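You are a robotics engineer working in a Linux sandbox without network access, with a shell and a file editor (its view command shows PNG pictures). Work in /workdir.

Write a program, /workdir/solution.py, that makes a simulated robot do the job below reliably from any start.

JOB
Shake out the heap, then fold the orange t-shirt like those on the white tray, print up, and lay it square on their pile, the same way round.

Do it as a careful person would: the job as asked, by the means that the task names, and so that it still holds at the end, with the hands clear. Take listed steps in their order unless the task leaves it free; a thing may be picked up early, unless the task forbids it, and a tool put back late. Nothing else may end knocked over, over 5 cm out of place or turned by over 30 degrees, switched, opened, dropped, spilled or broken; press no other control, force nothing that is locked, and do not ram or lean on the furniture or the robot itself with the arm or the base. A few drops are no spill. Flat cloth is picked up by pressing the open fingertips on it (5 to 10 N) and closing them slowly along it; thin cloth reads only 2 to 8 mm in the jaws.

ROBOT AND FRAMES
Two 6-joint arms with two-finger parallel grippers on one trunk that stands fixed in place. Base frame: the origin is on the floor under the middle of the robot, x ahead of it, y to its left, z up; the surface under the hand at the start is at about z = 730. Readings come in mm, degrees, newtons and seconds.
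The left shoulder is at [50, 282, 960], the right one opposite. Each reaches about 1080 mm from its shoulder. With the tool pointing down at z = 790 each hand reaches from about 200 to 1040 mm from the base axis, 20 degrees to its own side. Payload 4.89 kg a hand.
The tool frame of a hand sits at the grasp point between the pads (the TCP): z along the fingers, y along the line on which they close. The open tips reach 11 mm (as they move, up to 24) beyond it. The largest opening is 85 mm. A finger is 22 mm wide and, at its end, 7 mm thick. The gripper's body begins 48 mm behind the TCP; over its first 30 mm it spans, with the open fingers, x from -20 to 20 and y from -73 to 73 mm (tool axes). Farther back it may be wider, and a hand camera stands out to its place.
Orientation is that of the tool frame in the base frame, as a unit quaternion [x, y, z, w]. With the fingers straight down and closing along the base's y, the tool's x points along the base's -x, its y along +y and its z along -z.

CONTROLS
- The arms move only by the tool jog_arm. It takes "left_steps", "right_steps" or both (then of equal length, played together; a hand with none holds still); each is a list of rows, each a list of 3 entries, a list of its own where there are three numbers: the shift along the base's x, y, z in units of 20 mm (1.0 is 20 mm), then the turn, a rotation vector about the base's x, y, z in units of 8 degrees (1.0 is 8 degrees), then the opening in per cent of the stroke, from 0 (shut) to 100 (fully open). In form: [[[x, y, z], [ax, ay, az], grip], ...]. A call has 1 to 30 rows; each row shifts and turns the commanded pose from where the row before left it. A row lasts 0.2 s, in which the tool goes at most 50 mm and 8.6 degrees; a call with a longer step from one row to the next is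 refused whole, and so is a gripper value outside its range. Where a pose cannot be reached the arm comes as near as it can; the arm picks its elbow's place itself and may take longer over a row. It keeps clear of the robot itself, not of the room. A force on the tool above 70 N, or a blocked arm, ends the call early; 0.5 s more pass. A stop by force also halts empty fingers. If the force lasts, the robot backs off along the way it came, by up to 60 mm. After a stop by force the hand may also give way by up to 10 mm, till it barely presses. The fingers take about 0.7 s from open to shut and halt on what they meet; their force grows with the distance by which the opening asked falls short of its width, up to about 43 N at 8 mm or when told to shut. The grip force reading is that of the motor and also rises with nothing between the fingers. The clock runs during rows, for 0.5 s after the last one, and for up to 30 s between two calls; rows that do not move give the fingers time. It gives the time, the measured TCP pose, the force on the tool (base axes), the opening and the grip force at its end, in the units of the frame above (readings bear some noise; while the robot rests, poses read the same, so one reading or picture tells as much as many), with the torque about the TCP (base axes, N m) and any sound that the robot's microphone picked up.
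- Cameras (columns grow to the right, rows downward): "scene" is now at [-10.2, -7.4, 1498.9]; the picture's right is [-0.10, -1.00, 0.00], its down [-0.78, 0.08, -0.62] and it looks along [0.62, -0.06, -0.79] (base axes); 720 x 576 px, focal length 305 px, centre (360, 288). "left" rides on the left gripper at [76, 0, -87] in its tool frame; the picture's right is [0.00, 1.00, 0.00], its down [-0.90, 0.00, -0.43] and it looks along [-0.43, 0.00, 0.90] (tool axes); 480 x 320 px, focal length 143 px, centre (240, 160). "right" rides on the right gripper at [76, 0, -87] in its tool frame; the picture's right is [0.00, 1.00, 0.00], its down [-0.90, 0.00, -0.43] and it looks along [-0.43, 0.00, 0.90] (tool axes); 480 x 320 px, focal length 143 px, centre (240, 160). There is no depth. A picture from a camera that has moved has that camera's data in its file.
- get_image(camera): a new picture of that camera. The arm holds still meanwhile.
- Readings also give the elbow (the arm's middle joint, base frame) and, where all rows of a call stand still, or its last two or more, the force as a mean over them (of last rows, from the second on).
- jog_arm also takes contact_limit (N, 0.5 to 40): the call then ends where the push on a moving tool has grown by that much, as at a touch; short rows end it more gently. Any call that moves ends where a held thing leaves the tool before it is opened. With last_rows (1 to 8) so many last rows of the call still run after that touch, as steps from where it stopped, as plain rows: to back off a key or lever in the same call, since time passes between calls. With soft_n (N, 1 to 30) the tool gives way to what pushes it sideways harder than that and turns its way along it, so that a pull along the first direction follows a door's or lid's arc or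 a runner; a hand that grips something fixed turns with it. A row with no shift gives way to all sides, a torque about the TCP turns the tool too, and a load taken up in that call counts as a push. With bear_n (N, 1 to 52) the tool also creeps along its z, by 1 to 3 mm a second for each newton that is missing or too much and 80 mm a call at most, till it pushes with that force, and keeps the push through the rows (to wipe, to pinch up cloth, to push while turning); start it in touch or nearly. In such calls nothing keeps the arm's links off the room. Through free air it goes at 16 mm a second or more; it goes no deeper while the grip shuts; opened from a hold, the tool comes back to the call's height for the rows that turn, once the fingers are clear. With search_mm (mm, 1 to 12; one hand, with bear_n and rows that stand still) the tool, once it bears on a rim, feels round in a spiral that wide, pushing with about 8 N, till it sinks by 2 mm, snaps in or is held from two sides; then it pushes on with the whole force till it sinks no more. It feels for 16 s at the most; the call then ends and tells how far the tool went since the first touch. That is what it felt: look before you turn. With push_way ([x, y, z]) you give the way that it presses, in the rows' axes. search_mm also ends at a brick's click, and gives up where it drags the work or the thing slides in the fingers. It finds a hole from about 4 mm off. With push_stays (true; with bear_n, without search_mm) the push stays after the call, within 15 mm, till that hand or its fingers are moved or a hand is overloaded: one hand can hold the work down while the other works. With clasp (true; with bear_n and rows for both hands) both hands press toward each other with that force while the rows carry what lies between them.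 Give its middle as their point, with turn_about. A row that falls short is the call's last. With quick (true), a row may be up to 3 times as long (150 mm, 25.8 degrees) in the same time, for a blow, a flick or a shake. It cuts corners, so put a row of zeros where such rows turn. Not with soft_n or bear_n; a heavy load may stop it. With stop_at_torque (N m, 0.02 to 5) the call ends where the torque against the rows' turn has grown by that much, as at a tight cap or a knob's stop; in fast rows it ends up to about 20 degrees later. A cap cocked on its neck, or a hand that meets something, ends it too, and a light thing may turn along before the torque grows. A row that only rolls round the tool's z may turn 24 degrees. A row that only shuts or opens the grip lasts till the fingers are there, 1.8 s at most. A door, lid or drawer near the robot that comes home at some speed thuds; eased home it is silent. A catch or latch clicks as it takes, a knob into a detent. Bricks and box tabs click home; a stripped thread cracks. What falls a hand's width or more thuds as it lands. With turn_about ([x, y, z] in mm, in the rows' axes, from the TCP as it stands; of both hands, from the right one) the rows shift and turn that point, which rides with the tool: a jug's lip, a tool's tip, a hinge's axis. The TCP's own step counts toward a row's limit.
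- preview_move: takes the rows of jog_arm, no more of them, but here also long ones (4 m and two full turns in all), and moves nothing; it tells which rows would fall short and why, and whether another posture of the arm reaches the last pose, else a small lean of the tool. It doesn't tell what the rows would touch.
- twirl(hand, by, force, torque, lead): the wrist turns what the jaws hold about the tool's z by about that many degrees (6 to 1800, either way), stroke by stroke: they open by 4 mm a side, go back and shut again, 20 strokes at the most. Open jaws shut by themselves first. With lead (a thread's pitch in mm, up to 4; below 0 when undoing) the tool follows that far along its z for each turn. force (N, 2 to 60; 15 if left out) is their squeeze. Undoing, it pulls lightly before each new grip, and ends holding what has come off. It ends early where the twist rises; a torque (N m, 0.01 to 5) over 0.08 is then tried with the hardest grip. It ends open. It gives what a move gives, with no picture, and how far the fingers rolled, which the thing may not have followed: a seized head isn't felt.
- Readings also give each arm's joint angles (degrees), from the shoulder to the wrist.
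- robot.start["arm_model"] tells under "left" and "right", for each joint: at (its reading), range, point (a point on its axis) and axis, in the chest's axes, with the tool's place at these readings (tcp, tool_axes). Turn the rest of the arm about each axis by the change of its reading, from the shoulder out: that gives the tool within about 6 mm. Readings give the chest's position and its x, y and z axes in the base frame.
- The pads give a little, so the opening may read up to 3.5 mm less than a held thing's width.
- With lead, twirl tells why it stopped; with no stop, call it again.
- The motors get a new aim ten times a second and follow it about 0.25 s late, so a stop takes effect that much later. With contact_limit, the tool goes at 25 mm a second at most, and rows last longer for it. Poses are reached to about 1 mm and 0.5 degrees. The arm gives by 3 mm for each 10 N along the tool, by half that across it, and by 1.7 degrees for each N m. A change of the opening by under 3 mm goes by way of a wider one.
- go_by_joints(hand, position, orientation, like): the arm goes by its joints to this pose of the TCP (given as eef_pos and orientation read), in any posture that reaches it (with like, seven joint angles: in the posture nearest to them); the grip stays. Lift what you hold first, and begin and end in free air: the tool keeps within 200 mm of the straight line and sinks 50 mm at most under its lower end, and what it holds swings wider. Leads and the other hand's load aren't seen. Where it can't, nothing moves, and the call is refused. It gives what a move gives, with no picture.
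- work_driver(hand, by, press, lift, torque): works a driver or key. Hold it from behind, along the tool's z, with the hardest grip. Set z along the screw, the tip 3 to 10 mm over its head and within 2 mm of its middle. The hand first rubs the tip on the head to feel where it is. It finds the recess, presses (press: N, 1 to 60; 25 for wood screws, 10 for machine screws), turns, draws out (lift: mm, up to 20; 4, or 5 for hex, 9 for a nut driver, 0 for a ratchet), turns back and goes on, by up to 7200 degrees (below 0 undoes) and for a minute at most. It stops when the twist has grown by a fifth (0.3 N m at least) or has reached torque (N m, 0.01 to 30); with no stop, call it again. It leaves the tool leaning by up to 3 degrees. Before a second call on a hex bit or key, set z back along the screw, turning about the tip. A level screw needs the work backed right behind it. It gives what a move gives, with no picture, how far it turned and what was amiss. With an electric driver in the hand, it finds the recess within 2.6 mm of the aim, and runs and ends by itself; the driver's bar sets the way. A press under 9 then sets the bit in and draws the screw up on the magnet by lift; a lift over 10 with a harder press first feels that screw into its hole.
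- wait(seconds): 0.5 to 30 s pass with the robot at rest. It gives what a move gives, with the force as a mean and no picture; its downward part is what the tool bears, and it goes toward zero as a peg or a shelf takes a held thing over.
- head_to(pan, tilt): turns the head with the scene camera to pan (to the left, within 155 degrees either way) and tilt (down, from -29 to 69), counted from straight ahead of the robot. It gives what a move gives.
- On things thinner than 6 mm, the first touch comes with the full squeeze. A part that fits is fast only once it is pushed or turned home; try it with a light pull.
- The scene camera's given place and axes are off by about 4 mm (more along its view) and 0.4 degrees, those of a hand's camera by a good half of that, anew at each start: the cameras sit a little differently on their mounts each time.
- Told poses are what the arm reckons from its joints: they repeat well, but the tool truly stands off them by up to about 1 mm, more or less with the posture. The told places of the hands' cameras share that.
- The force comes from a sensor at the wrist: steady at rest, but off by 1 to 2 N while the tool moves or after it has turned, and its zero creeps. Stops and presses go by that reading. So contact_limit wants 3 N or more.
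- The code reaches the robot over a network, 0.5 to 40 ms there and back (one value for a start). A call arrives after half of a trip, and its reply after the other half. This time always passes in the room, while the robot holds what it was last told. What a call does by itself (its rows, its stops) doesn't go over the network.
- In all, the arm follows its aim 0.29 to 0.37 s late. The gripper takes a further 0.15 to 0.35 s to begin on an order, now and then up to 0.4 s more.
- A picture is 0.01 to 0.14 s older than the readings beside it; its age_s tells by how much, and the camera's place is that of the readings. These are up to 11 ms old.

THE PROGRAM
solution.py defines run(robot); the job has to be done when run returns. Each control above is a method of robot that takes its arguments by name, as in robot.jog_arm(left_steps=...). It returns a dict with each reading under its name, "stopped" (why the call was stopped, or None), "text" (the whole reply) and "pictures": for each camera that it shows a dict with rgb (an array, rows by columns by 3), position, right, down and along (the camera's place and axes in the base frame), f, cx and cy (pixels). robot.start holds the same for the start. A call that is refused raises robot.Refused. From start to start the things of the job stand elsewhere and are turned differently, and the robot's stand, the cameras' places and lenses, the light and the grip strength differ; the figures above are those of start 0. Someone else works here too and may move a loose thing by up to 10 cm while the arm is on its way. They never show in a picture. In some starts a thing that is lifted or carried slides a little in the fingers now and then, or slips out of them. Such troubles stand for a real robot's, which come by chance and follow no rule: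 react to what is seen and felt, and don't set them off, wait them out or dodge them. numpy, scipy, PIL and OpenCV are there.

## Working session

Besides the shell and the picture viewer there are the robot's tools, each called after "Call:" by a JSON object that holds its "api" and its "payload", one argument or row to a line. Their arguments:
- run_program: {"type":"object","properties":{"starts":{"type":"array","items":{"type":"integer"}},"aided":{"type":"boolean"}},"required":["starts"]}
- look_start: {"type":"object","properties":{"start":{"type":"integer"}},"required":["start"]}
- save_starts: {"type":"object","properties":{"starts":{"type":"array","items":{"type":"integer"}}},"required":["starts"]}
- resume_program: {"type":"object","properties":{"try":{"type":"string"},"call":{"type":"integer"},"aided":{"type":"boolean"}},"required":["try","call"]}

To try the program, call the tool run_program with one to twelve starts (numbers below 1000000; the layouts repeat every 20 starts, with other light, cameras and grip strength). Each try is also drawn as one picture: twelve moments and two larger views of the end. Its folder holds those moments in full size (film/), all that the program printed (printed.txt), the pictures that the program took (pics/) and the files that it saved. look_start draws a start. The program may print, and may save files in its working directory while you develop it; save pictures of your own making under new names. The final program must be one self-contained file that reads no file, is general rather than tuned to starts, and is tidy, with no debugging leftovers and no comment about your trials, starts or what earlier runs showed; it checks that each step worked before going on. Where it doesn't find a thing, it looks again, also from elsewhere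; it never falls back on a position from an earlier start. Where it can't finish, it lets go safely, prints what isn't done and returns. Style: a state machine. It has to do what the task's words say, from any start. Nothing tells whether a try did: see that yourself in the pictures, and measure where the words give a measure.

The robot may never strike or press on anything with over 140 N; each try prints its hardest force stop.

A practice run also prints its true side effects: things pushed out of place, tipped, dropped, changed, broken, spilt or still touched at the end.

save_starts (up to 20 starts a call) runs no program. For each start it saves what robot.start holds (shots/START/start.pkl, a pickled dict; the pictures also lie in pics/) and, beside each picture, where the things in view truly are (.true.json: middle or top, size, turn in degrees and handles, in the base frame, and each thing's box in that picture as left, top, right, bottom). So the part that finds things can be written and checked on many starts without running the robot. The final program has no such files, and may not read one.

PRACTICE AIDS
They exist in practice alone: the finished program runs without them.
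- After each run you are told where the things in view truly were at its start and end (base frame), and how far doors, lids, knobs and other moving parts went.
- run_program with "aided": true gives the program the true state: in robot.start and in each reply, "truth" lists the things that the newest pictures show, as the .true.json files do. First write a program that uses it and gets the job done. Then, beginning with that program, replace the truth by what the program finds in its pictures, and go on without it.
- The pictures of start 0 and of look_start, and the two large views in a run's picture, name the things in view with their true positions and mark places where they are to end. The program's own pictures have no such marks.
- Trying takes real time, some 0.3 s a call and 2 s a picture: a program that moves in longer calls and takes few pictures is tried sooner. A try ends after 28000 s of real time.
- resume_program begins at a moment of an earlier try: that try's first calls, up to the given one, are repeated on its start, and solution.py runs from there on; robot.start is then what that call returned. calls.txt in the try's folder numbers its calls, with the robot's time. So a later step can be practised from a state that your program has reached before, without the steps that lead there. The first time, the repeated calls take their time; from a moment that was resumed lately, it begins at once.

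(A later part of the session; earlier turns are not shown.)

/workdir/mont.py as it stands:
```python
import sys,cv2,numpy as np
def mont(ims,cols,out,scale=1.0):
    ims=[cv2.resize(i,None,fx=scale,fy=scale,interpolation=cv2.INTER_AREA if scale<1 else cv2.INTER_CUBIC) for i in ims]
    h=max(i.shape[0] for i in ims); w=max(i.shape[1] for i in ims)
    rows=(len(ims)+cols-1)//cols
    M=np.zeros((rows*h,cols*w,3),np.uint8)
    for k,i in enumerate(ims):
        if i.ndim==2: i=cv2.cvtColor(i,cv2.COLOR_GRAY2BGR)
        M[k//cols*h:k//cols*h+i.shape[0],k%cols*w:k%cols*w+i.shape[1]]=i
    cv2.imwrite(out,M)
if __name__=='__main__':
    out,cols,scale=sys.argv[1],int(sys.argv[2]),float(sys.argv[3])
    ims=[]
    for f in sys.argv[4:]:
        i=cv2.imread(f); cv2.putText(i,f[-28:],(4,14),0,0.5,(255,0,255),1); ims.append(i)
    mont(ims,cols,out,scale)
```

View /workdir/v/a.png

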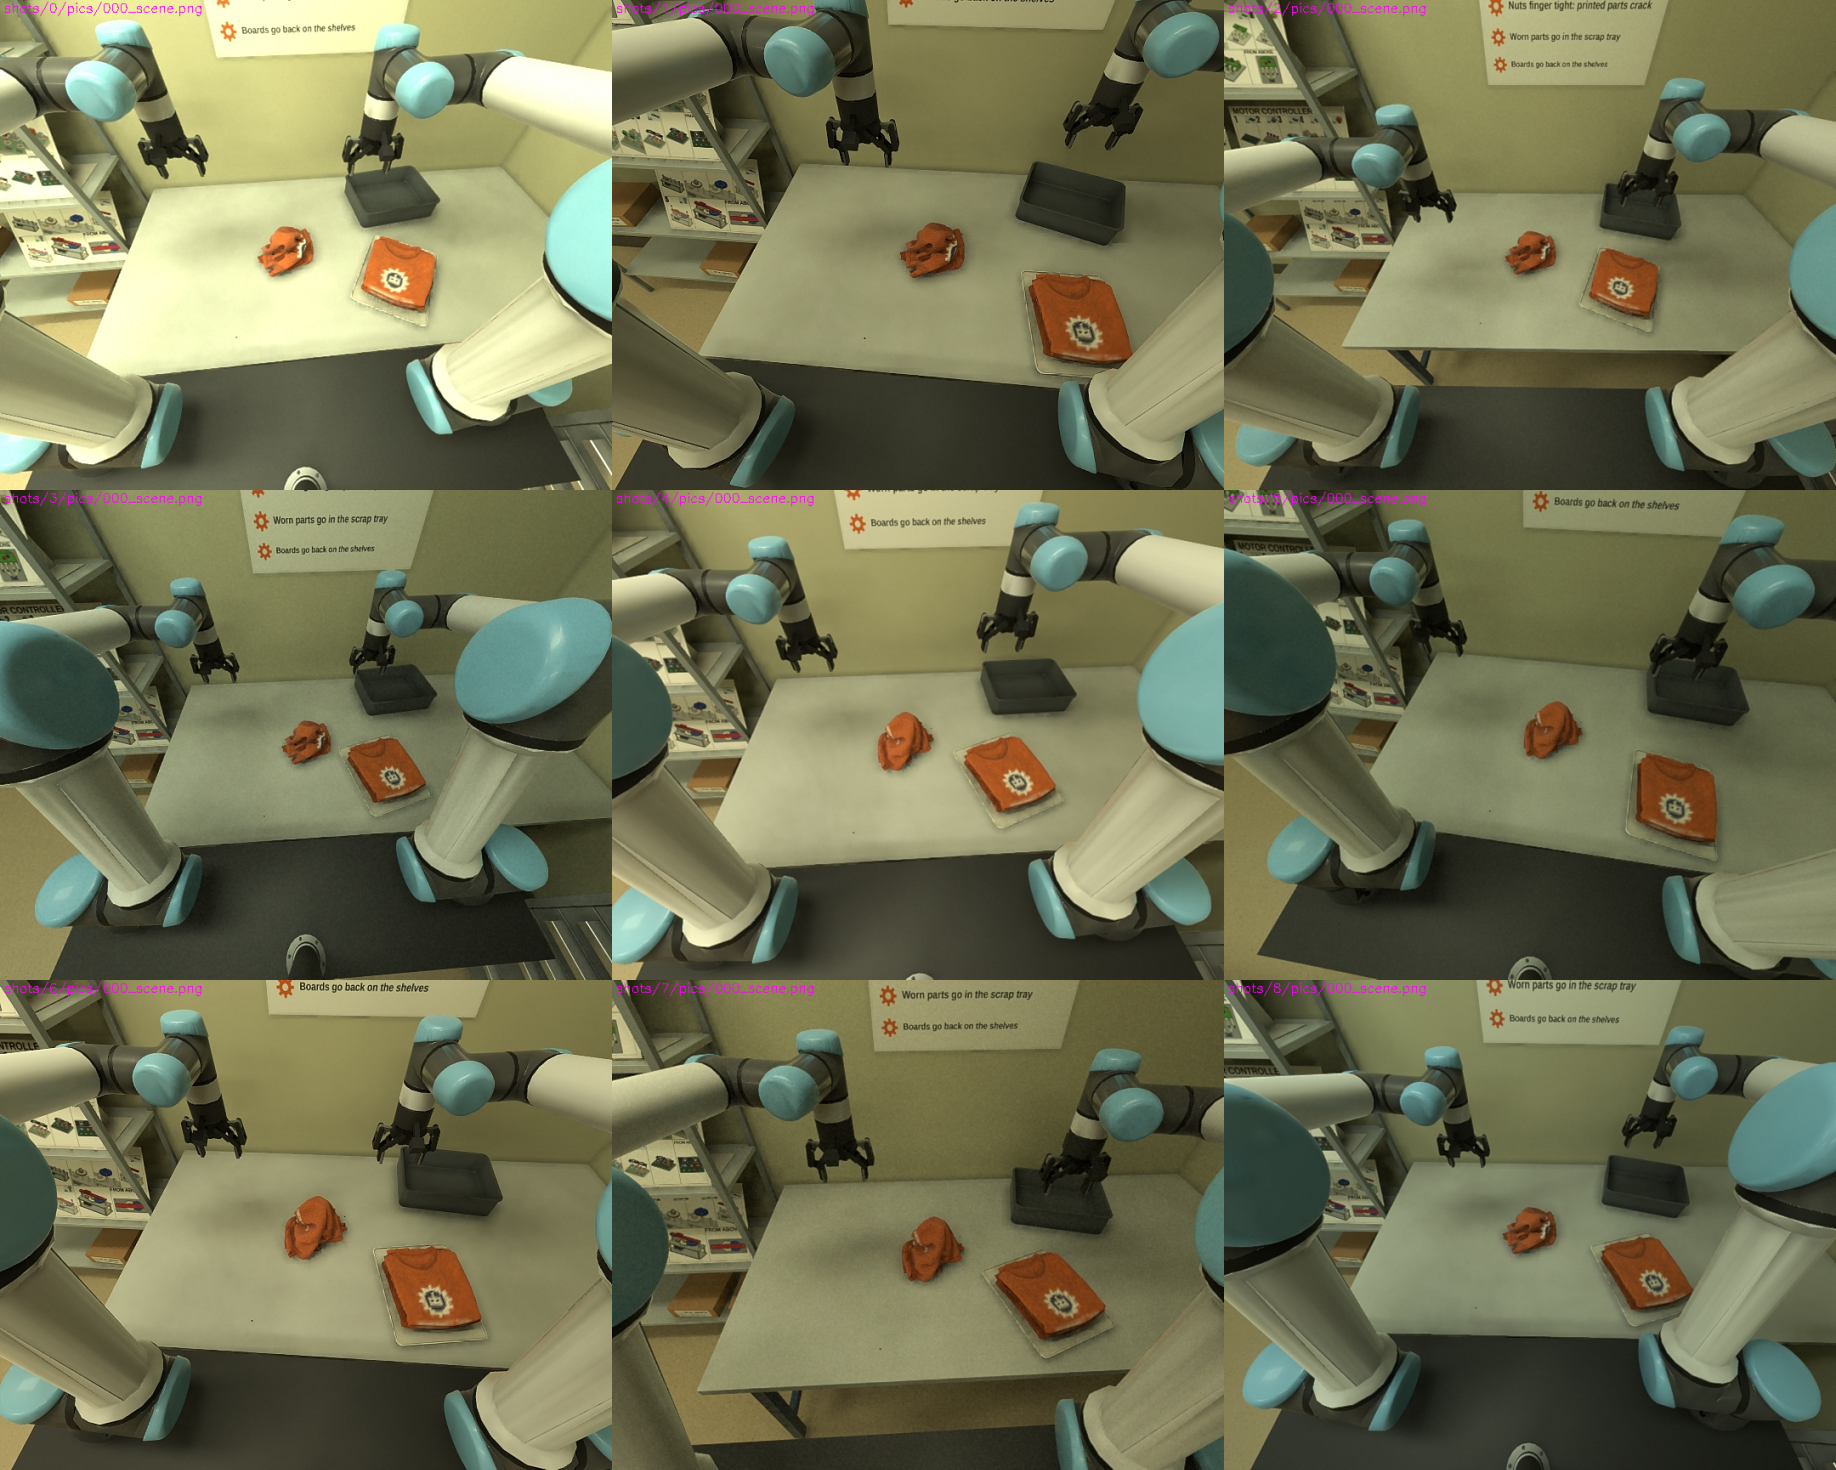

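View /workdir/v/b.png

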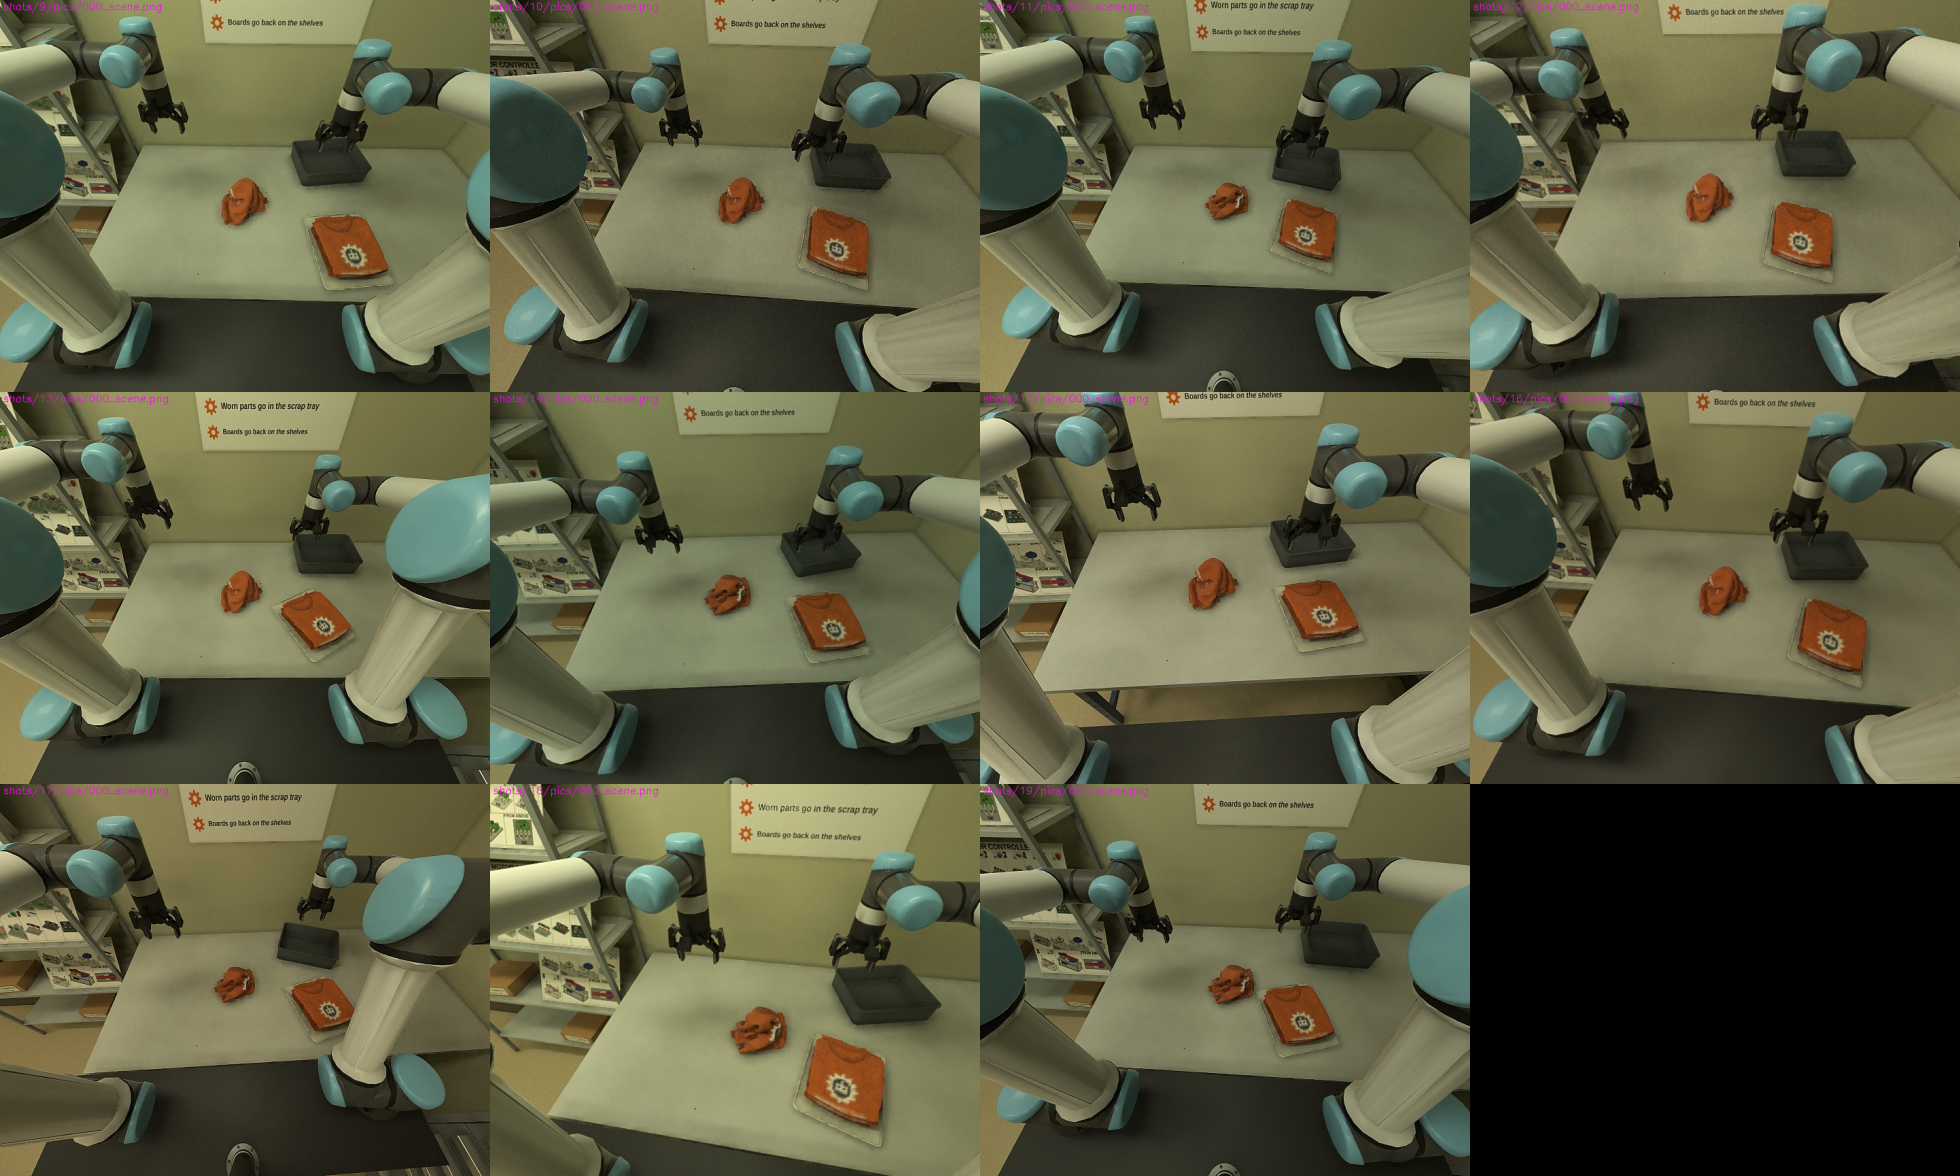

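Call:
{"api": "look_start", "payload": {
  "start": 4
}}

```text
clock: 0.0
left_eef_pos: [624.2, 257.5, 1042.3]
left_orientation: [0.0, 1.0, 0.0, 0.0]
left_wrist_force: [0.0, 0.0, 0.0]
left_wrist_torque: [0.0, 0.0, 0.0]
left_opening: 85.2
left_gripper_force: 0.0
left_joint angles: [2.9, 12.3, 0.0, 91.1, 103.4, 90.0, 2.8]
left_elbow: [150.0, 408.1, 1375.0]
right_eef_pos: [620.3, -264.2, 1089.2]
right_orientation: [0.0, 1.0, 0.0, 0.0]
right_wrist_force: [0.0, 0.0, 0.0]
right_wrist_torque: [0.0, 0.0, 0.0]
right_opening: 85.2
right_gripper_force: 0.1
right_joint angles: [2.2, 10.4, 0.0, 86.4, 96.8, 90.0, 2.3]
right_elbow: [136.0, -409.9, 1378.0]
chest position: [-0.1, -0.1, 960.1]
chest axes: [[1.0, 0.0, 0.0], [0.0, 1.0, 0.0], [0.0, 0.0, 1.0]]
head pan, tilt: [-3.2, 50.9]
pictures: runs/002_start4/pics/000_scene.png, runs/002_start4/pics/000_right.png, runs/002_start4/pics/000_left.png
```

```bash
cd /workdir; cat > ortho.py <<'E'
import cv2,numpy as np,json,pickle,sys
def proj(p,P):
    d=np.asarray(P,float)-np.array(p['position'])
    z=d@np.array(p['along'])
    return np.stack([p['cx']+p['f']*(d@np.array(p['right']))/z,p['cy']+p['f']*(d@np.array(p['down']))/z],-1)
def ortho(p,z,x0,x1,y0,y1,res=1.0):
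    xs=np.arange(x1,x0,-res); ys=np.arange(y1,y0,-res)
    X,Y=np.meshgrid(xs,ys,indexing='ij')
    uv=proj(p,np.stack([X,Y,np.full_like(X,z)],-1)).astype(np.float32)
    return cv2.remap(p['rgb'],uv[...,0]-0.5,uv[...,1]-0.5,cv2.INTER_CUBIC)
def load(f):
    p=json.load(open(f.replace('.png','.json'))); p['rgb']=cv2.imread(f)[...,::-1].copy(); return p
def grid(im,x0,x1,y0,y1,res,step=100):
    im=np.ascontiguousarray(im)
    for x in range(int(np.ceil(x0/step))*step,int(x1)+1,step):
        r=int((x1-x)/res); cv2.line(im,(0,r),(10,r),(0,0,255),1); cv2.putText(im,str(x),(12,r+4),0,0.4,(0,0,255),1)
        for y in range(int(np.ceil(y0/step))*step,int(y1)+1,step):
            c=int((y1-y)/res); cv2.drawMarker(im,(c,r),(0,0,255),cv2.MARKER_CROSS,5)
    for y in range(int(np.ceil(y0/step))*step,int(y1)+1,step):
        c=int((y1-y)/res); cv2.putText(im,str(y),(c-12,12),0,0.4,(0,0,255),1)
    return im
E
python3 -c "
from ortho import *
from mont import mont
ims=[]
for s in (1,7):
    p=load(f'shots/{s}/pics/000_scene.png')
    ims.append(grid(ortho(p,730,50,1250,-1000,900,2.0),50,1250,-1000,900,2.0)[...,::-1])
for s,c in ((18,'scene'),(6,'right')):
    p=load(f'shots/{s}/pics/000_{c}.png')
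    ims.append(grid(ortho(p,796,220,620,-500,100,0.66),220,620,-500,100,0.66)[...,::-1])
mont(ims,2,'v/a.png')
"
```

```text
(no output)
```

View /workdir/v/a.png

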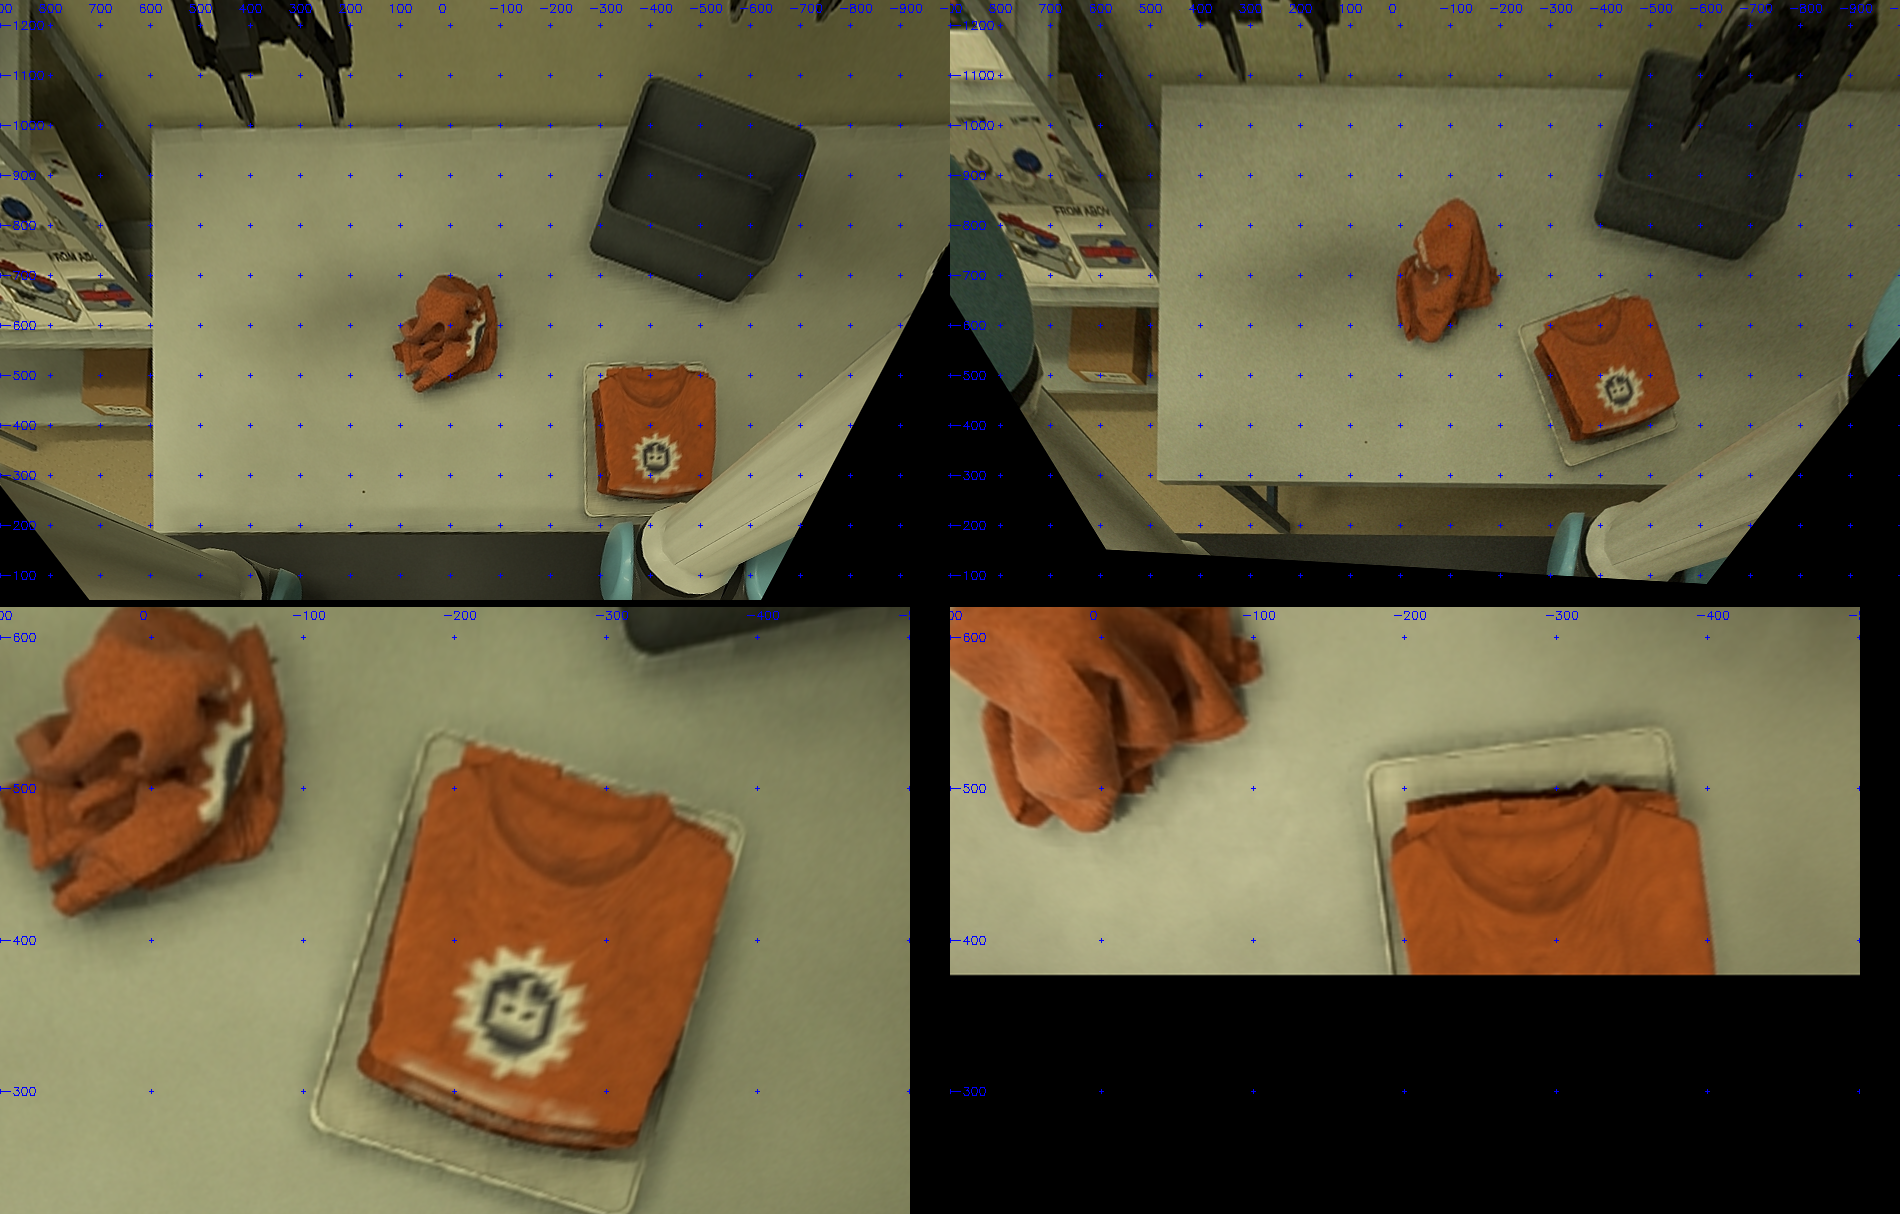

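View /workdir/runs/002_start4/pics/000_scene.png

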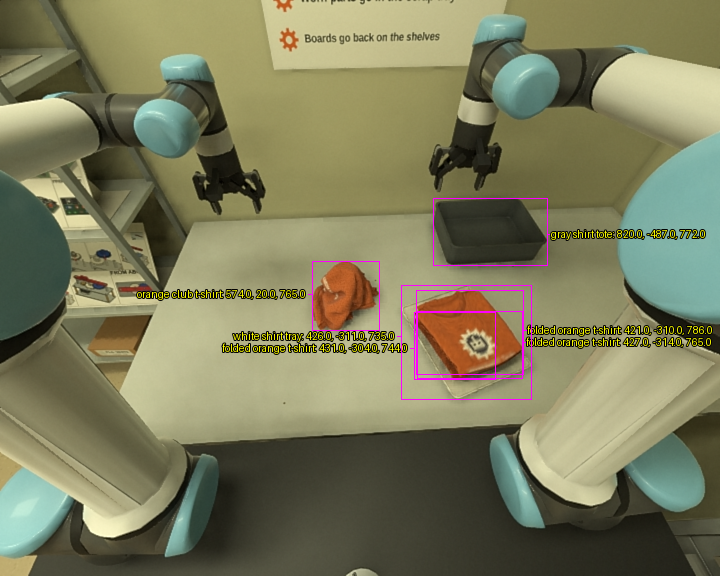

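```bash
cd /workdir; cat > base.py <<'E'
import math
import time

import cv2
import numpy as np
from scipy.spatial.transform import Rotation as Rot

TABLE = 730.0
HANDS = ("left", "right")
DOWN = Rot.from_quat([0, 1, 0, 0])


def down(yaw=0.0, pitch=0.0, roll=0.0):
    return Rot.from_euler("z", yaw, degrees=True) * Rot.from_euler("y", pitch, degrees=True) * Rot.from_euler("x", roll, degrees=True) * DOWN


class Arms:
    def __init__(self, robot):
        self.robot = robot
        self.last = robot.start
        self.grip = {h: (100.0 if robot.start[h + "_opening"] > 80 else 0.0 if robot.start[h + "_opening"] < 15 else robot.start[h + "_opening"] / 0.85) for h in HANDS}

    def pos(self, h):
        return np.array(self.last[h + "_eef_pos"], float)

    def rot(self, h):
        return Rot.from_quat(self.last[h + "_orientation"])

    def jog(self, rows, **kw):
        t = time.time()
        c = self.last["clock"]
        self.last = self.robot.jog_arm(**{h + "_steps": r for h, r in rows.items()}, **kw)
        for h, r in rows.items():
            self.grip[h] = r[-1][2]
        L = self.last
        print("jog", len(next(iter(rows.values()))), kw, "sim %.1f real %.1f" % (L["clock"] - c, time.time() - t), L["stopped"],
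              [(h[0], L[h + "_eef_pos"], L[h + "_opening"], L[h + "_wrist_force"]) for h in rows], list(L.get("pictures", {})))
        return L

    def path(self, tracks, **kw):
        """tracks: hand -> list of (pos, rot, grip)"""
        n = len(next(iter(tracks.values())))
        for a in range(0, n, 30):
            rows = {}
            for h, tr in tracks.items():
                p, r = self.pos(h), self.rot(h)
                rows[h] = []
                for q, s, g in tr[a:a + 30]:
                    rows[h].append([((q - p) / 20).tolist(), ((s * r.inv()).as_rotvec(degrees=True) / 8).tolist(), float(g)])
                    p, r = q, s
            if self.jog(rows, **kw)["stopped"]:
                return False
        return True

    def move(self, step=40.0, hold=0, **goals):
        kw = {k: goals.pop(k) for k in list(goals) if k not in HANDS}
        n = 1
        G = {}
        for h, g in goals.items():
            p, r, gr = (list(g) + [None, None])[:3]
            p = self.pos(h) if p is None else np.array(p, float)
            r = self.rot(h) if r is None else r
            gr = self.grip[h] if gr is None else gr
            v = (r * self.rot(h).inv()).as_rotvec()
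            G[h] = (p, v, gr)
            n = max(n, math.ceil(np.linalg.norm(p - self.pos(h)) / step), math.ceil(np.degrees(np.linalg.norm(v)) / 8))
        T = {h: [(self.pos(h) + (p - self.pos(h)) * min(k / n, 1), Rot.from_rotvec(v * min(k / n, 1)) * self.rot(h), gr) for k in range(1, n + hold + 1)] for h, (p, v, gr) in G.items()}
        return self.path(T, **kw)

    def shot(self, cam):
        t = time.time()
        r = self.robot.get_image(camera=cam)
        print("shot", cam, "real %.1f" % (time.time() - t), [x for x in r.get("truth", []) if "club" in x["name"]] if isinstance(r.get("truth"), list) else r.get("truth"))
        return r["pictures"][cam]
E
cat base.py > solution.py; cat >> solution.py <<'E'


def run(robot):
    A = Arms(robot)
    print(robot.start.get("truth"))
    A.move(left=([560, 10, 950], down()), right=([450, -400, 1150], down()))
    print(A.last["text"])
    A.shot("left")
    A.move(left=([560, 10, 790], down()))
    A.move(left=(None, None, 0), hold=4)
    print(A.last["text"])
    A.move(left=([560, 100, 1400], down()), hold=3)
    print(A.last["text"])
    A.shot("scene")
    A.shot("left")
    A.shot("right")
E
```

```text
(no output)
```

Call:
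{"api": "run_program", "payload": {
  "starts": [0],
  "aided": true
}}

```text
start 0: the program ran to its end; ended at 13 s after 8 calls; force stops 0; side effects: club shirt is still touched; picture: runs/003_start0/film.png
truly, at the start (base frame, mm): orange club t-shirt middle [556.0, 0.0, 765.0], its own corners (two of the hem, then the upper outer ends) [[637.0, -5.0, 732.0], [561.0, -23.0, 731.0], [539.0, 98.0, 731.0], [617.0, -73.0, 733.0]], the middle of its top edge [465.0, 53.0, 731.0], 17% lying open; folded orange t-shirt middle [419.0, -359.0, 786.0], turned -120.0 degrees; folded orange t-shirt middle [418.0, -362.0, 765.0], turned -118.0 degrees; folded orange t-shirt middle [426.0, -360.0, 744.0], turned -121.0 degrees; white shirt tray middle [422.0, -364.0, 735.0], turned -120.0 degrees; gray shirt tote middle [783.0, -435.0, 772.0], turned 97.0 degrees
truly, at the end (base frame, mm): orange club t-shirt middle [565.0, 91.0, 1285.0], its own corners (two of the hem, then the upper outer ends) [[613.0, 143.0, 1224.0], [585.0, 83.0, 1265.0], [486.0, 140.0, 1198.0], [646.0, 81.0, 1127.0]], the middle of its top edge [473.0, 90.0, 1170.0], 12% lying open; folded orange t-shirt middle [419.0, -359.0, 786.0], turned -120.0 degrees; folded orange t-shirt middle [418.0, -362.0, 765.0], turned -118.0 degrees; folded orange t-shirt middle [426.0, -360.0, 744.0], turned -121.0 degrees; white shirt tray middle [422.0, -364.0, 735.0], turned -120.0 degrees
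ight_opening: 85.2
right_gripper_force: 0.0
right_joint angles: [-17.1, -16.8, 0.0, 103.1, 86.3, 90.0, -17.1]
right_elbow: [-56.0, -377.0, 1367.1]
left joints allow a turn about the tool's z of: [200.0, -140.0]
chest position: [0.0, -0.0, 960.0]
chest axes: [[1.0, 0.0, 0.0], [0.0, 1.0, 0.0], [0.0, 0.0, 1.0]]
head pan, tilt: [-5.5, 51.8]
jog 19 {} sim 3.9 real 51.7 None [('l', [560.2, 97.2, 1379.5], 8.8, [0.2, -0.3, -0.7])] []
clock: 12.8
left_eef_pos: [560.2, 97.2, 1379.5]
left_orientation: [0.002, 1.0, -0.001, 0.001]
left_wrist_force: [0.2, -0.3, -0.7]
left_wrist_torque: [0.03, 0.04, 0.07]
left_opening: 8.8
left_gripper_force: 42.7
left_joint angles: [19.8, 35.2, 0.0, 1.5, 36.8, 90.0, 19.6]
left_elbow: [287.9, 330.0, 1306.9]
left hand out of reach, approached as far as the arm can: row 16 (row 16: joint 3 at its end (1 is at the shoulder); short by 19.0 mm and 0.0 degrees)
right_eef_pos: [451.3, -400.7, 1149.8]
right_orientation: [0.0, 1.0, 0.0, 0.0]
right_wrist_force: [0.2, 0.0, -0.7]
right_wrist_torque: [-0.03, 0.03, 0.0]
right_opening: 85.2
right_gripper_force: 0.1
right_joint angles: [-17.1, -16.8, 0.0, 103.1, 86.3, 90.0, -17.1]
right_elbow: [-56.0, -377.0, 1367.1]
left joints allow a turn about the tool's z of: [190.0, -150.0]
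chest position: [0.2, -0.0, 960.0]
chest axes: [[1.0, 0.0, -0.0002], [0.0, 1.0, 0.0], [0.0002, 0.0, 1.0]]
head pan, tilt: [-5.5, 51.8]
shot scene real 1.8 [{'name': 'orange club t-shirt', 'centre': [565.0, 91.0, 1285.0], 'corners': [[472.0, 91.0, 1171.0], [595.0, 2.0, 1153.0], [655.0, 129.0, 1210.0], [490.0, 154.0, 1223.0]], 'top_z': 1423.0, 'own_corners': [[613.0, 142.0, 1223.0], [585.0, 83.0, 1265.0], [485.0, 140.0, 1198.0], [648.0, 80.0, 1127.0]], 'lies_open': 0.12, 'neck': [472.0, 91.0, 1171.0]}]
shot left real 0.8 [{'name': 'orange club t-shirt', 'centre': [565.0, 91.0, 1285.0], 'corners': [[472.0, 90.0, 1171.0], [596.0, 2.0, 1153.0], [656.0, 129.0, 1210.0], [490.0, 154.0, 1223.0]], 'top_z': 1423.0, 'own_corners': [[614.0, 143.0, 1224.0], [585.0, 83.0, 1265.0], [485.0, 140.0, 1198.0], [647.0, 80.0, 1127.0]], 'lies_open': 0.12, 'neck': [472.0, 90.0, 1171.0]}]
shot right real 0.8 [{'name': 'orange club t-shirt', 'centre': [565.0, 91.0, 1285.0], 'corners': [[473.0, 90.0, 1170.0], [597.0, 1.0, 1153.0], [657.0, 129.0, 1210.0], [490.0, 154.0, 1224.0]], 'top_z': 1423.0, 'own_corners': [[613.0, 143.0, 1224.0], [585.0, 83.0, 1265.0], [485.0, 140.0, 1198.0], [646.0, 81.0, 1127.0]], 'lies_open': 0.12, 'neck': [473.0, 90.0, 1170.0]}]
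```

```bash
cd /workdir; ls -R runs/003_start0; cat runs/003_start0/calls.txt; grep -E "^(jog|shot)" runs/003_start0/printed.txt | cut -c1-250; python3 mont.py v/a.png 2 1.3 runs/003_start0/pics/*.png
```

```text
runs/003_start0:
calls.txt
film
film.png
pics
printed.txt
solution.py

runs/003_start0/film:
00_0s.png
01_0s.png
02_5s.png
03_5s.png
04_5s.png
05_13s.png
06_13s.png
07_13s.png
08_13s.png
09_13s.png
10_13s.png
11_13s.png

runs/003_start0/pics:
000_left.json
000_left.png
000_right.json
000_right.png
000_scene.json
000_scene.png
002_left.json
002_left.png
008_scene.json
008_scene.png
009_left.json
009_left.png
010_right.json
010_right.png
1 2.9 s jog_arm
2 2.9 s get_image
3 5.3 s jog_arm
4 8.9 s jog_arm
5 12.8 s jog_arm
6 12.8 s get_image
7 12.8 s get_image
8 12.8 s get_image
jog 7 {} sim 2.9 real 3.4 None [('l', [560.8, 11.3, 950.9], 85.2, [-0.7, 0.1, -0.1]), ('r', [451.0, -400.4, 1150.0], 85.2, [-0.2, 0.7, -0.5])] []
shot left real 1.1 [{'name': 'orange club t-shirt', 'centre': [556.0, 0.0, 765.0], 'corners': [[458.0, 65.0, 740.0], [518.0, -85.0, 740.0], [665.0, -68.0, 734.0], [584.0, 100.0, 736.0]], 'top_z': 857.0, 'own_corners': [[637.0, -5.0, 732.0], [561.0, -
jog 5 {} sim 2.4 real 12.9 None [('l', [559.2, 8.8, 790.0], 85.2, [-0.3, -0.5, 0.8])] []
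jog 5 {} sim 3.6 real 42.9 None [('l', [559.1, 9.3, 790.0], 8.8, [0.1, 0.3, 1.1])] []
jog 19 {} sim 3.9 real 51.7 None [('l', [560.2, 97.2, 1379.5], 8.8, [0.2, -0.3, -0.7])] []
shot scene real 1.8 [{'name': 'orange club t-shirt', 'centre': [565.0, 91.0, 1285.0], 'corners': [[472.0, 91.0, 1171.0], [595.0, 2.0, 1153.0], [655.0, 129.0, 1210.0], [490.0, 154.0, 1223.0]], 'top_z': 1423.0, 'own_corners': [[613.0, 142.0, 1223.0], [
shot left real 0.8 [{'name': 'orange club t-shirt', 'centre': [565.0, 91.0, 1285.0], 'corners': [[472.0, 90.0, 1171.0], [596.0, 2.0, 1153.0], [656.0, 129.0, 1210.0], [490.0, 154.0, 1223.0]], 'top_z': 1423.0, 'own_corners': [[614.0, 143.0, 1224.0], [5
shot right real 0.8 [{'name': 'orange club t-shirt', 'centre': [565.0, 91.0, 1285.0], 'corners': [[473.0, 90.0, 1170.0], [597.0, 1.0, 1153.0], [657.0, 129.0, 1210.0], [490.0, 154.0, 1224.0]], 'top_z': 1423.0, 'own_corners': [[613.0, 143.0, 1224.0], [
```

View /workdir/runs/003_start0/film.png

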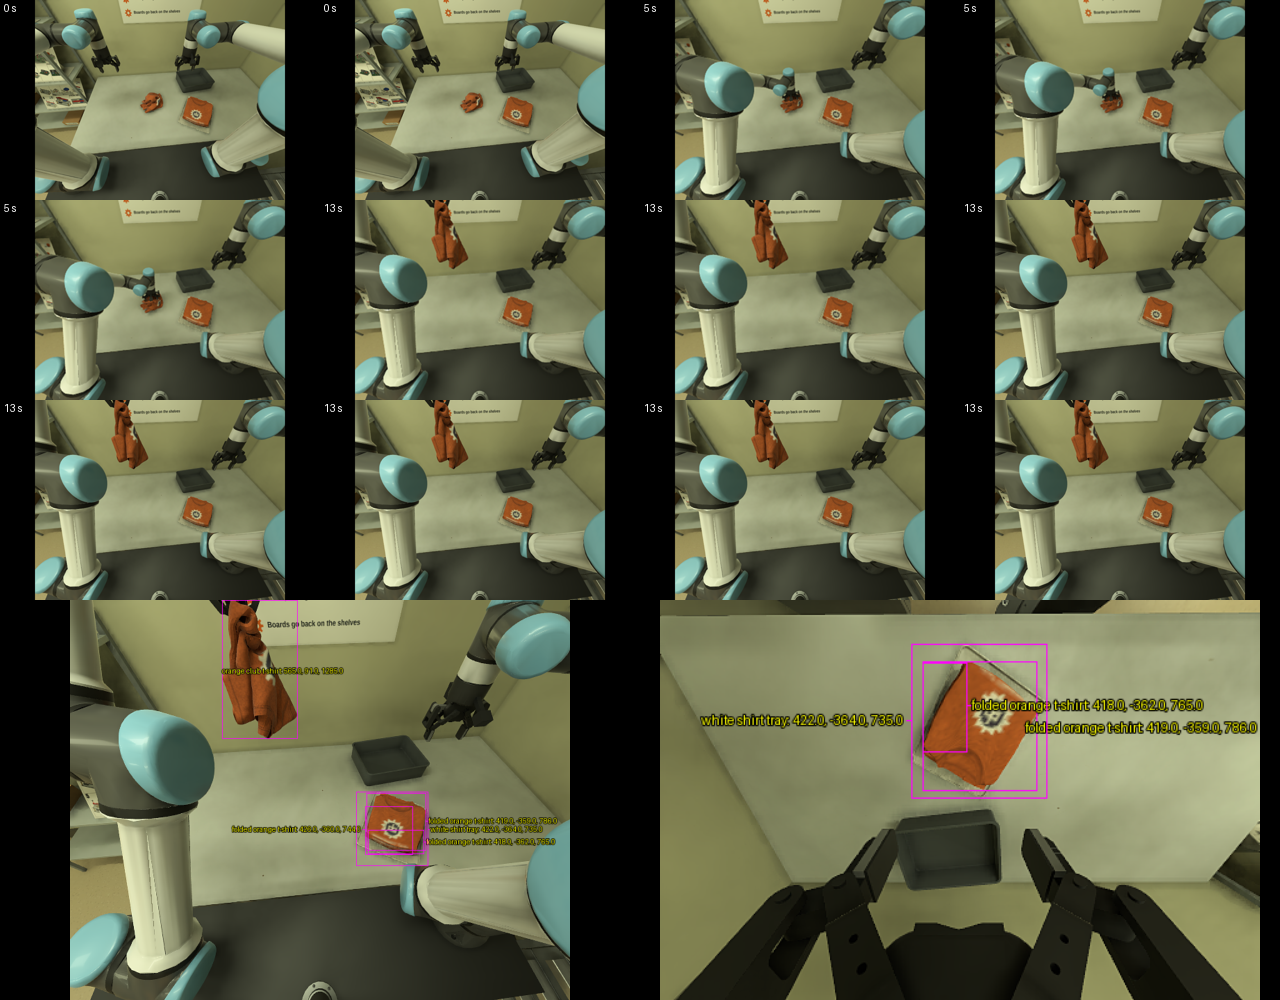

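```bash
cd /workdir; which gcc g++ cc clang tcc rustc go node; python3 -m pip list 2>/dev/null; lscpu | head -20; cat > kin.py <<'E'
import pickle,numpy as np
from scipy.spatial.transform import Rotation as Rot
from scipy.optimize import least_squares
from base import down
M=pickle.load(open('/workdir/shots/0/start.pkl','rb'))['arm_model']
IDX=[0,1,3,4,5,6]
def fk(h,q,pts=False):
    m=M[h]; R=np.eye(3); t=np.zeros(3); P=[]
    for k,i in enumerate(IDX):
        a=np.array(m['axis'][i]); p=np.array(m['point'][i])
        P.append(R@p+t+[0,0,960])
        r=Rot.from_rotvec(a*np.radians(q[k]-m['at'][i])).as_matrix()
        t=R@(p-r@p)+t; R=R@r
    pos=R@np.array(m['tcp'])+t+[0,0,960]; rot=R@np.array(m['tool_axes']).T
    return (pos,rot,np.array(P)) if pts else (pos,rot)
def ik(h,p,r,q0=None):
    m=M[h]
    q0=np.array([m['at'][i] for i in IDX]) if q0 is None else q0
    lo=np.array([m['range'][i][0] for i in IDX]); hi=np.array([m['range'][i][1] for i in IDX])
    def f(q):
        a,b=fk(h,q); return np.r_[a-p,200*(Rot.from_matrix(b)*r.inv()).as_rotvec()]
    s=least_squares(f,np.clip(q0,lo+1e-3,hi-1e-3),bounds=(lo,hi),max_nfev=40)
    return s.x,np.linalg.norm(s.fun)
def follow(h,poses,q=None,n=6,verbose=True):
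    if q is None: q=np.array([M[h]['at'][i] for i in IDX])
    for p,r in poses:
        p0,r0=fk(h,q); r0=Rot.from_matrix(r0); v=(r*r0.inv()).as_rotvec(); worst=0
        for k in range(1,n+1):
            q,e=ik(h,p0+(np.array(p)-p0)*k/n,Rot.from_rotvec(v*k/n)*r0,q); worst=max(worst,e)
        if verbose: print(h,p,'q',q.round(0),'err %.1f worst %.1f'%(e,worst),'pts',fk(h,q,True)[2][2:].round(0).tolist())
    return q
def aim(z,x):
    z=np.array(z,float); z/=np.linalg.norm(z); x=np.array(x,float); x-=z*(x@z); x/=np.linalg.norm(x)
    return Rot.from_matrix(np.stack([x,np.cross(z,x),z],1))
E
python3 -c "
from kin import *
print(fk('left',[19.8,35.2,1.5,36.8,90,19.6]))
follow('left',[([560,100,1350],down()),([560,100,1500],down(0,0,-60)),([560,100,1550],down(0,0,-90)),([560,100,1650],down(0,0,-90))])
follow('left',[([560,100,1350],down()),([600,100,1500],down(0,-60)),([600,100,1600],down(0,-90))])
follow('right',[([560,-200,1100],down(0,0,90)),([560,0,1000],down(0,0,90)),([560,100,900],down(0,0,90)),([560,100,1500],down(0,0,90))])
follow('right',[([560,-200,1100],down(0,-90)),([600,0,1000],down(45,-90)),([600,100,900],down(60,-90)),([600,100,1500],down(60,-90)),([600,100,1500],down(90,-90))])
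"
```

```text
(array([ 559.95070229,   97.62532126, 1379.58148094]), array([[-9.99994801e-01,  3.46562043e-03,  1.55914027e-03],
       [ 3.46430125e-03,  9.99993953e-01, -4.68496068e-04],
       [-1.56069405e-03, -4.62689513e-04, -1.00000072e+00]]))
left [560, 100, 1350] q [20. 24. 28. 52. 90. 20.] err 0.0 worst 0.0 pts [[219.0, 356.0, 1349.0], [508.0, 253.0, 1592.0], [466.0, 133.0, 1592.0], [560.0, 100.0, 1492.0]]
left [560, 100, 1500] q [-3. 13. 36. 45. 30. -5.] err 0.0 worst 0.0 pts [[158.0, 418.0, 1374.0], [454.0, 432.0, 1629.0], [461.0, 305.0, 1629.0], [560.0, 223.0, 1571.0]]
left [560, 100, 1550] q [ -6.  32.   2. -32.   5. -66.] err 9.7 worst 9.7 pts [[282.0, 438.0, 1322.0], [498.0, 462.0, 1648.0], [512.0, 336.0, 1648.0], [555.0, 240.0, 1553.0]]
left [560, 100, 1650] q [ -6.  26.   2.  10.   2. -19.] err 20.5 worst 20.5 pts [[247.0, 432.0, 1341.0], [431.0, 450.0, 1687.0], [444.0, 324.0, 1687.0], [547.0, 234.0, 1653.0]]
left [560, 100, 1350] q [20. 24. 28. 52. 90. 20.] err 0.0 worst 0.0 pts [[219.0, 356.0, 1349.0], [508.0, 253.0, 1592.0], [466.0, 133.0, 1592.0], [560.0, 100.0, 1492.0]]
left [600, 100, 1500] q [ 27.   3.  64. 124. 113.  14.] err 0.0 worst 0.0 pts [[79.0, 403.0, 1384.0], [400.0, 238.0, 1537.0], [342.0, 125.0, 1537.0], [477.0, 100.0, 1571.0]]
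left [600, 100, 1600] q [ 29.   6.  67. 163. 119.  -0.] err 0.0 worst 0.0 pts [[93.0, 393.0, 1383.0], [420.0, 211.0, 1500.0], [358.0, 100.0, 1500.0], [458.0, 100.0, 1600.0]]
right [560, -200, 1100] q [-18.  17.  98.  25.  18. -90.] err 0.0 worst 0.0 pts [[183.0, -453.0, 1366.0], [521.0, -563.0, 1200.0], [560.0, -442.0, 1200.0], [560.0, -342.0, 1100.0]]
right [560, 0, 1000] q [  5.  28.  99.  37.  -5. -90.] err 0.0 worst 0.0 pts [[258.0, -396.0, 1335.0], [571.0, -369.0, 1100.0], [560.0, -242.0, 1100.0], [560.0, -142.0, 1000.0]]
right [560, 100, 900] q [ 16.  41.  94.  45. -16. -90.] err 0.0 worst 0.0 pts [[329.0, -338.0, 1279.0], [594.0, -264.0, 1000.0], [560.0, -142.0, 1000.0], [560.0, -42.0, 900.0]]
right [560, 100, 1500] q [ 16.  40.   2. -37. -16. -79.] err 12.4 worst 12.4 pts [[319.0, -341.0, 1288.0], [570.0, -271.0, 1581.0], [536.0, -149.0, 1581.0], [556.0, -44.0, 1488.0]]
right [560, -200, 1100] q [ 17.  21. 135. 246. 107.  -0.] err 0.0 worst 0.0 pts [[202.0, -369.0, 1357.0], [356.0, -321.0, 1000.0], [318.0, -200.0, 1000.0], [418.0, -200.0, 1100.0]]
right [600, 0, 1000] q [ 16.  43. 117. 250.  61.  -0.] err 0.0 worst 0.0 pts [[338.0, -331.0, 1269.0], [465.0, -293.0, 900.0], [429.0, -171.0, 900.0], [500.0, -100.0, 1000.0]]
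right [600, 100, 900] q [ 22.  61.  99. 250.  52.  -0.] err 0.0 worst 0.0 pts [[402.0, -277.0, 1169.0], [526.0, -228.0, 800.0], [479.0, -110.0, 800.0], [529.0, -23.0, 900.0]]
right [600, 100, 1500] q [ 22.  15.  70. 176.  52.  -0.] err 0.0 worst 0.0 pts [[163.0, -372.0, 1370.0], [526.0, -228.0, 1400.0], [479.0, -110.0, 1400.0], [529.0, -23.0, 1500.0]]
right [600, 100, 1500] q [ 14.  29.  51. 170.  14.   0.] err 0.0 worst 0.0 pts [[258.0, -362.0, 1331.0], [632.0, -265.0, 1400.0], [600.0, -142.0, 1400.0], [600.0, -42.0, 1500.0]]which: no gcc in (/usr/local/sbin:/usr/local/bin:/usr/sbin:/usr/bin:/sbin:/bin)
which: no g++ in (/usr/local/sbin:/usr/local/bin:/usr/sbin:/usr/bin:/sbin:/bin)
which: no cc in (/usr/local/sbin:/usr/local/bin:/usr/sbin:/usr/bin:/sbin:/bin)
which: no clang in (/usr/local/sbin:/usr/local/bin:/usr/sbin:/usr/bin:/sbin:/bin)
which: no tcc in (/usr/local/sbin:/usr/local/bin:/usr/sbin:/usr/bin:/sbin:/bin)
which: no rustc in (/usr/local/sbin:/usr/local/bin:/usr/sbin:/usr/bin:/sbin:/bin)
which: no go in (/usr/local/sbin:/usr/local/bin:/usr/sbin:/usr/bin:/sbin:/bin)
which: no node in (/usr/local/sbin:/usr/local/bin:/usr/sbin:/usr/bin:/sbin:/bin)
bash: lscpu: command not found
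```

```bash
cd /workdir; python3 - <<'E'
import pickle
ids={s:pickle.load(open(f'shots/{s}/start.pkl','rb'))['left_eef_pos'][0] for s in range(20)}
print(ids)
open('ids.py','w').write("IDS = %r\n\ndef start_id(robot):\n    return min(IDS, key=lambda s: abs(IDS[s] - robot.start['left_eef_pos'][0]))\n"%ids)
E
cat > exp.py <<'E'


def truth(r):
    for x in r.get("truth") or []:
        if "club" in x["name"]:
            return x


def look(A, cam="scene"):
    r = A.robot.get_image(camera=cam)
    t = truth(r)
    print("LOOK", cam, r["clock"], time.strftime("%X"), t)
    return t


def pinch(A, h, xy, yaw, mode):
    r = down(yaw)
    if mode == 0:
        A.move(**{h: ([*xy, 800], r, 100)})
        A.move(**{h: ([*xy, 750], r, 100)})
        A.jog({h: [[[0, 0, 0], [0, 0, 0], g] for g in (100, 100, 100, 85, 70, 55, 40, 25, 10, 0, 0)]}, bear_n=7)
    else:
        z = {1: 753, 2: 757, 3: 751}[mode]
        A.move(**{h: ([*xy, 800], r, 50)})
        A.move(**{h: ([*xy, z], r, 50)}, step=15)
        A.jog({h: [[[0, 0, 0], [0, 0, 0], g] for g in ((35, 20, 10, 0) if mode == 3 else (0,))]})


def run(robot):
    A = Arms(robot)
    s = start_id(robot)
    mode = {0: 0, 4: 1, 1: 2, 5: 3}[s]
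    print("T0", time.strftime("%X"))
    t = truth(robot.start)
    c = t["centre"]
    A.move(left=([c[0], c[1], 900], down()), right=([450, -400, 1100], down()))
    A.move(left=([c[0], c[1], 830 if mode < 2 else 815], down(), 100))
    A.move(left=(None, None, 0))
    A.move(left=([520, 50, 1340], down()), step=48)
    t = look(A)
    K = np.array(t["own_corners"])
    k = int(np.argmin(K[:, 2]))
    L = 1340 - K[k, 2]
    A.move(left=([520, 0, 730 + L], down()), step=48)
    A.move(left=([520, 330, 730 + L - 250], down()), step=48)
    t = look(A)
    K = np.array(t["own_corners"])
    d = np.array(t["centre"][:2]) - K[k, :2]
    pinch(A, "right", K[k, :2] + 22 * d / np.linalg.norm(d), 0, mode)
    look(A, "right")
    A.move(left=([520, 400, 1100], None, 100), right=([520, -100, 1100], None), step=48)
    A.move(right=([480, -100, 1390], None), step=48)
    look(A)
    look(A, "right")
    look(A, "left")
    print("T1", time.strftime("%X"))
E
cat base.py ids.py exp.py > solution.py
```

```text
{0: 575.4, 1: 535.1, 2: 547.3, 3: 654.6, 4: 624.2, 5: 604.2, 6: 582.7, 7: 625.7, 8: 614.4, 9: 630.0, 10: 631.2, 11: 633.8, 12: 637.1, 13: 621.3, 14: 571.7, 15: 641.9, 16: 648.8, 17: 510.4, 18: 526.3, 19: 550.5}
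```

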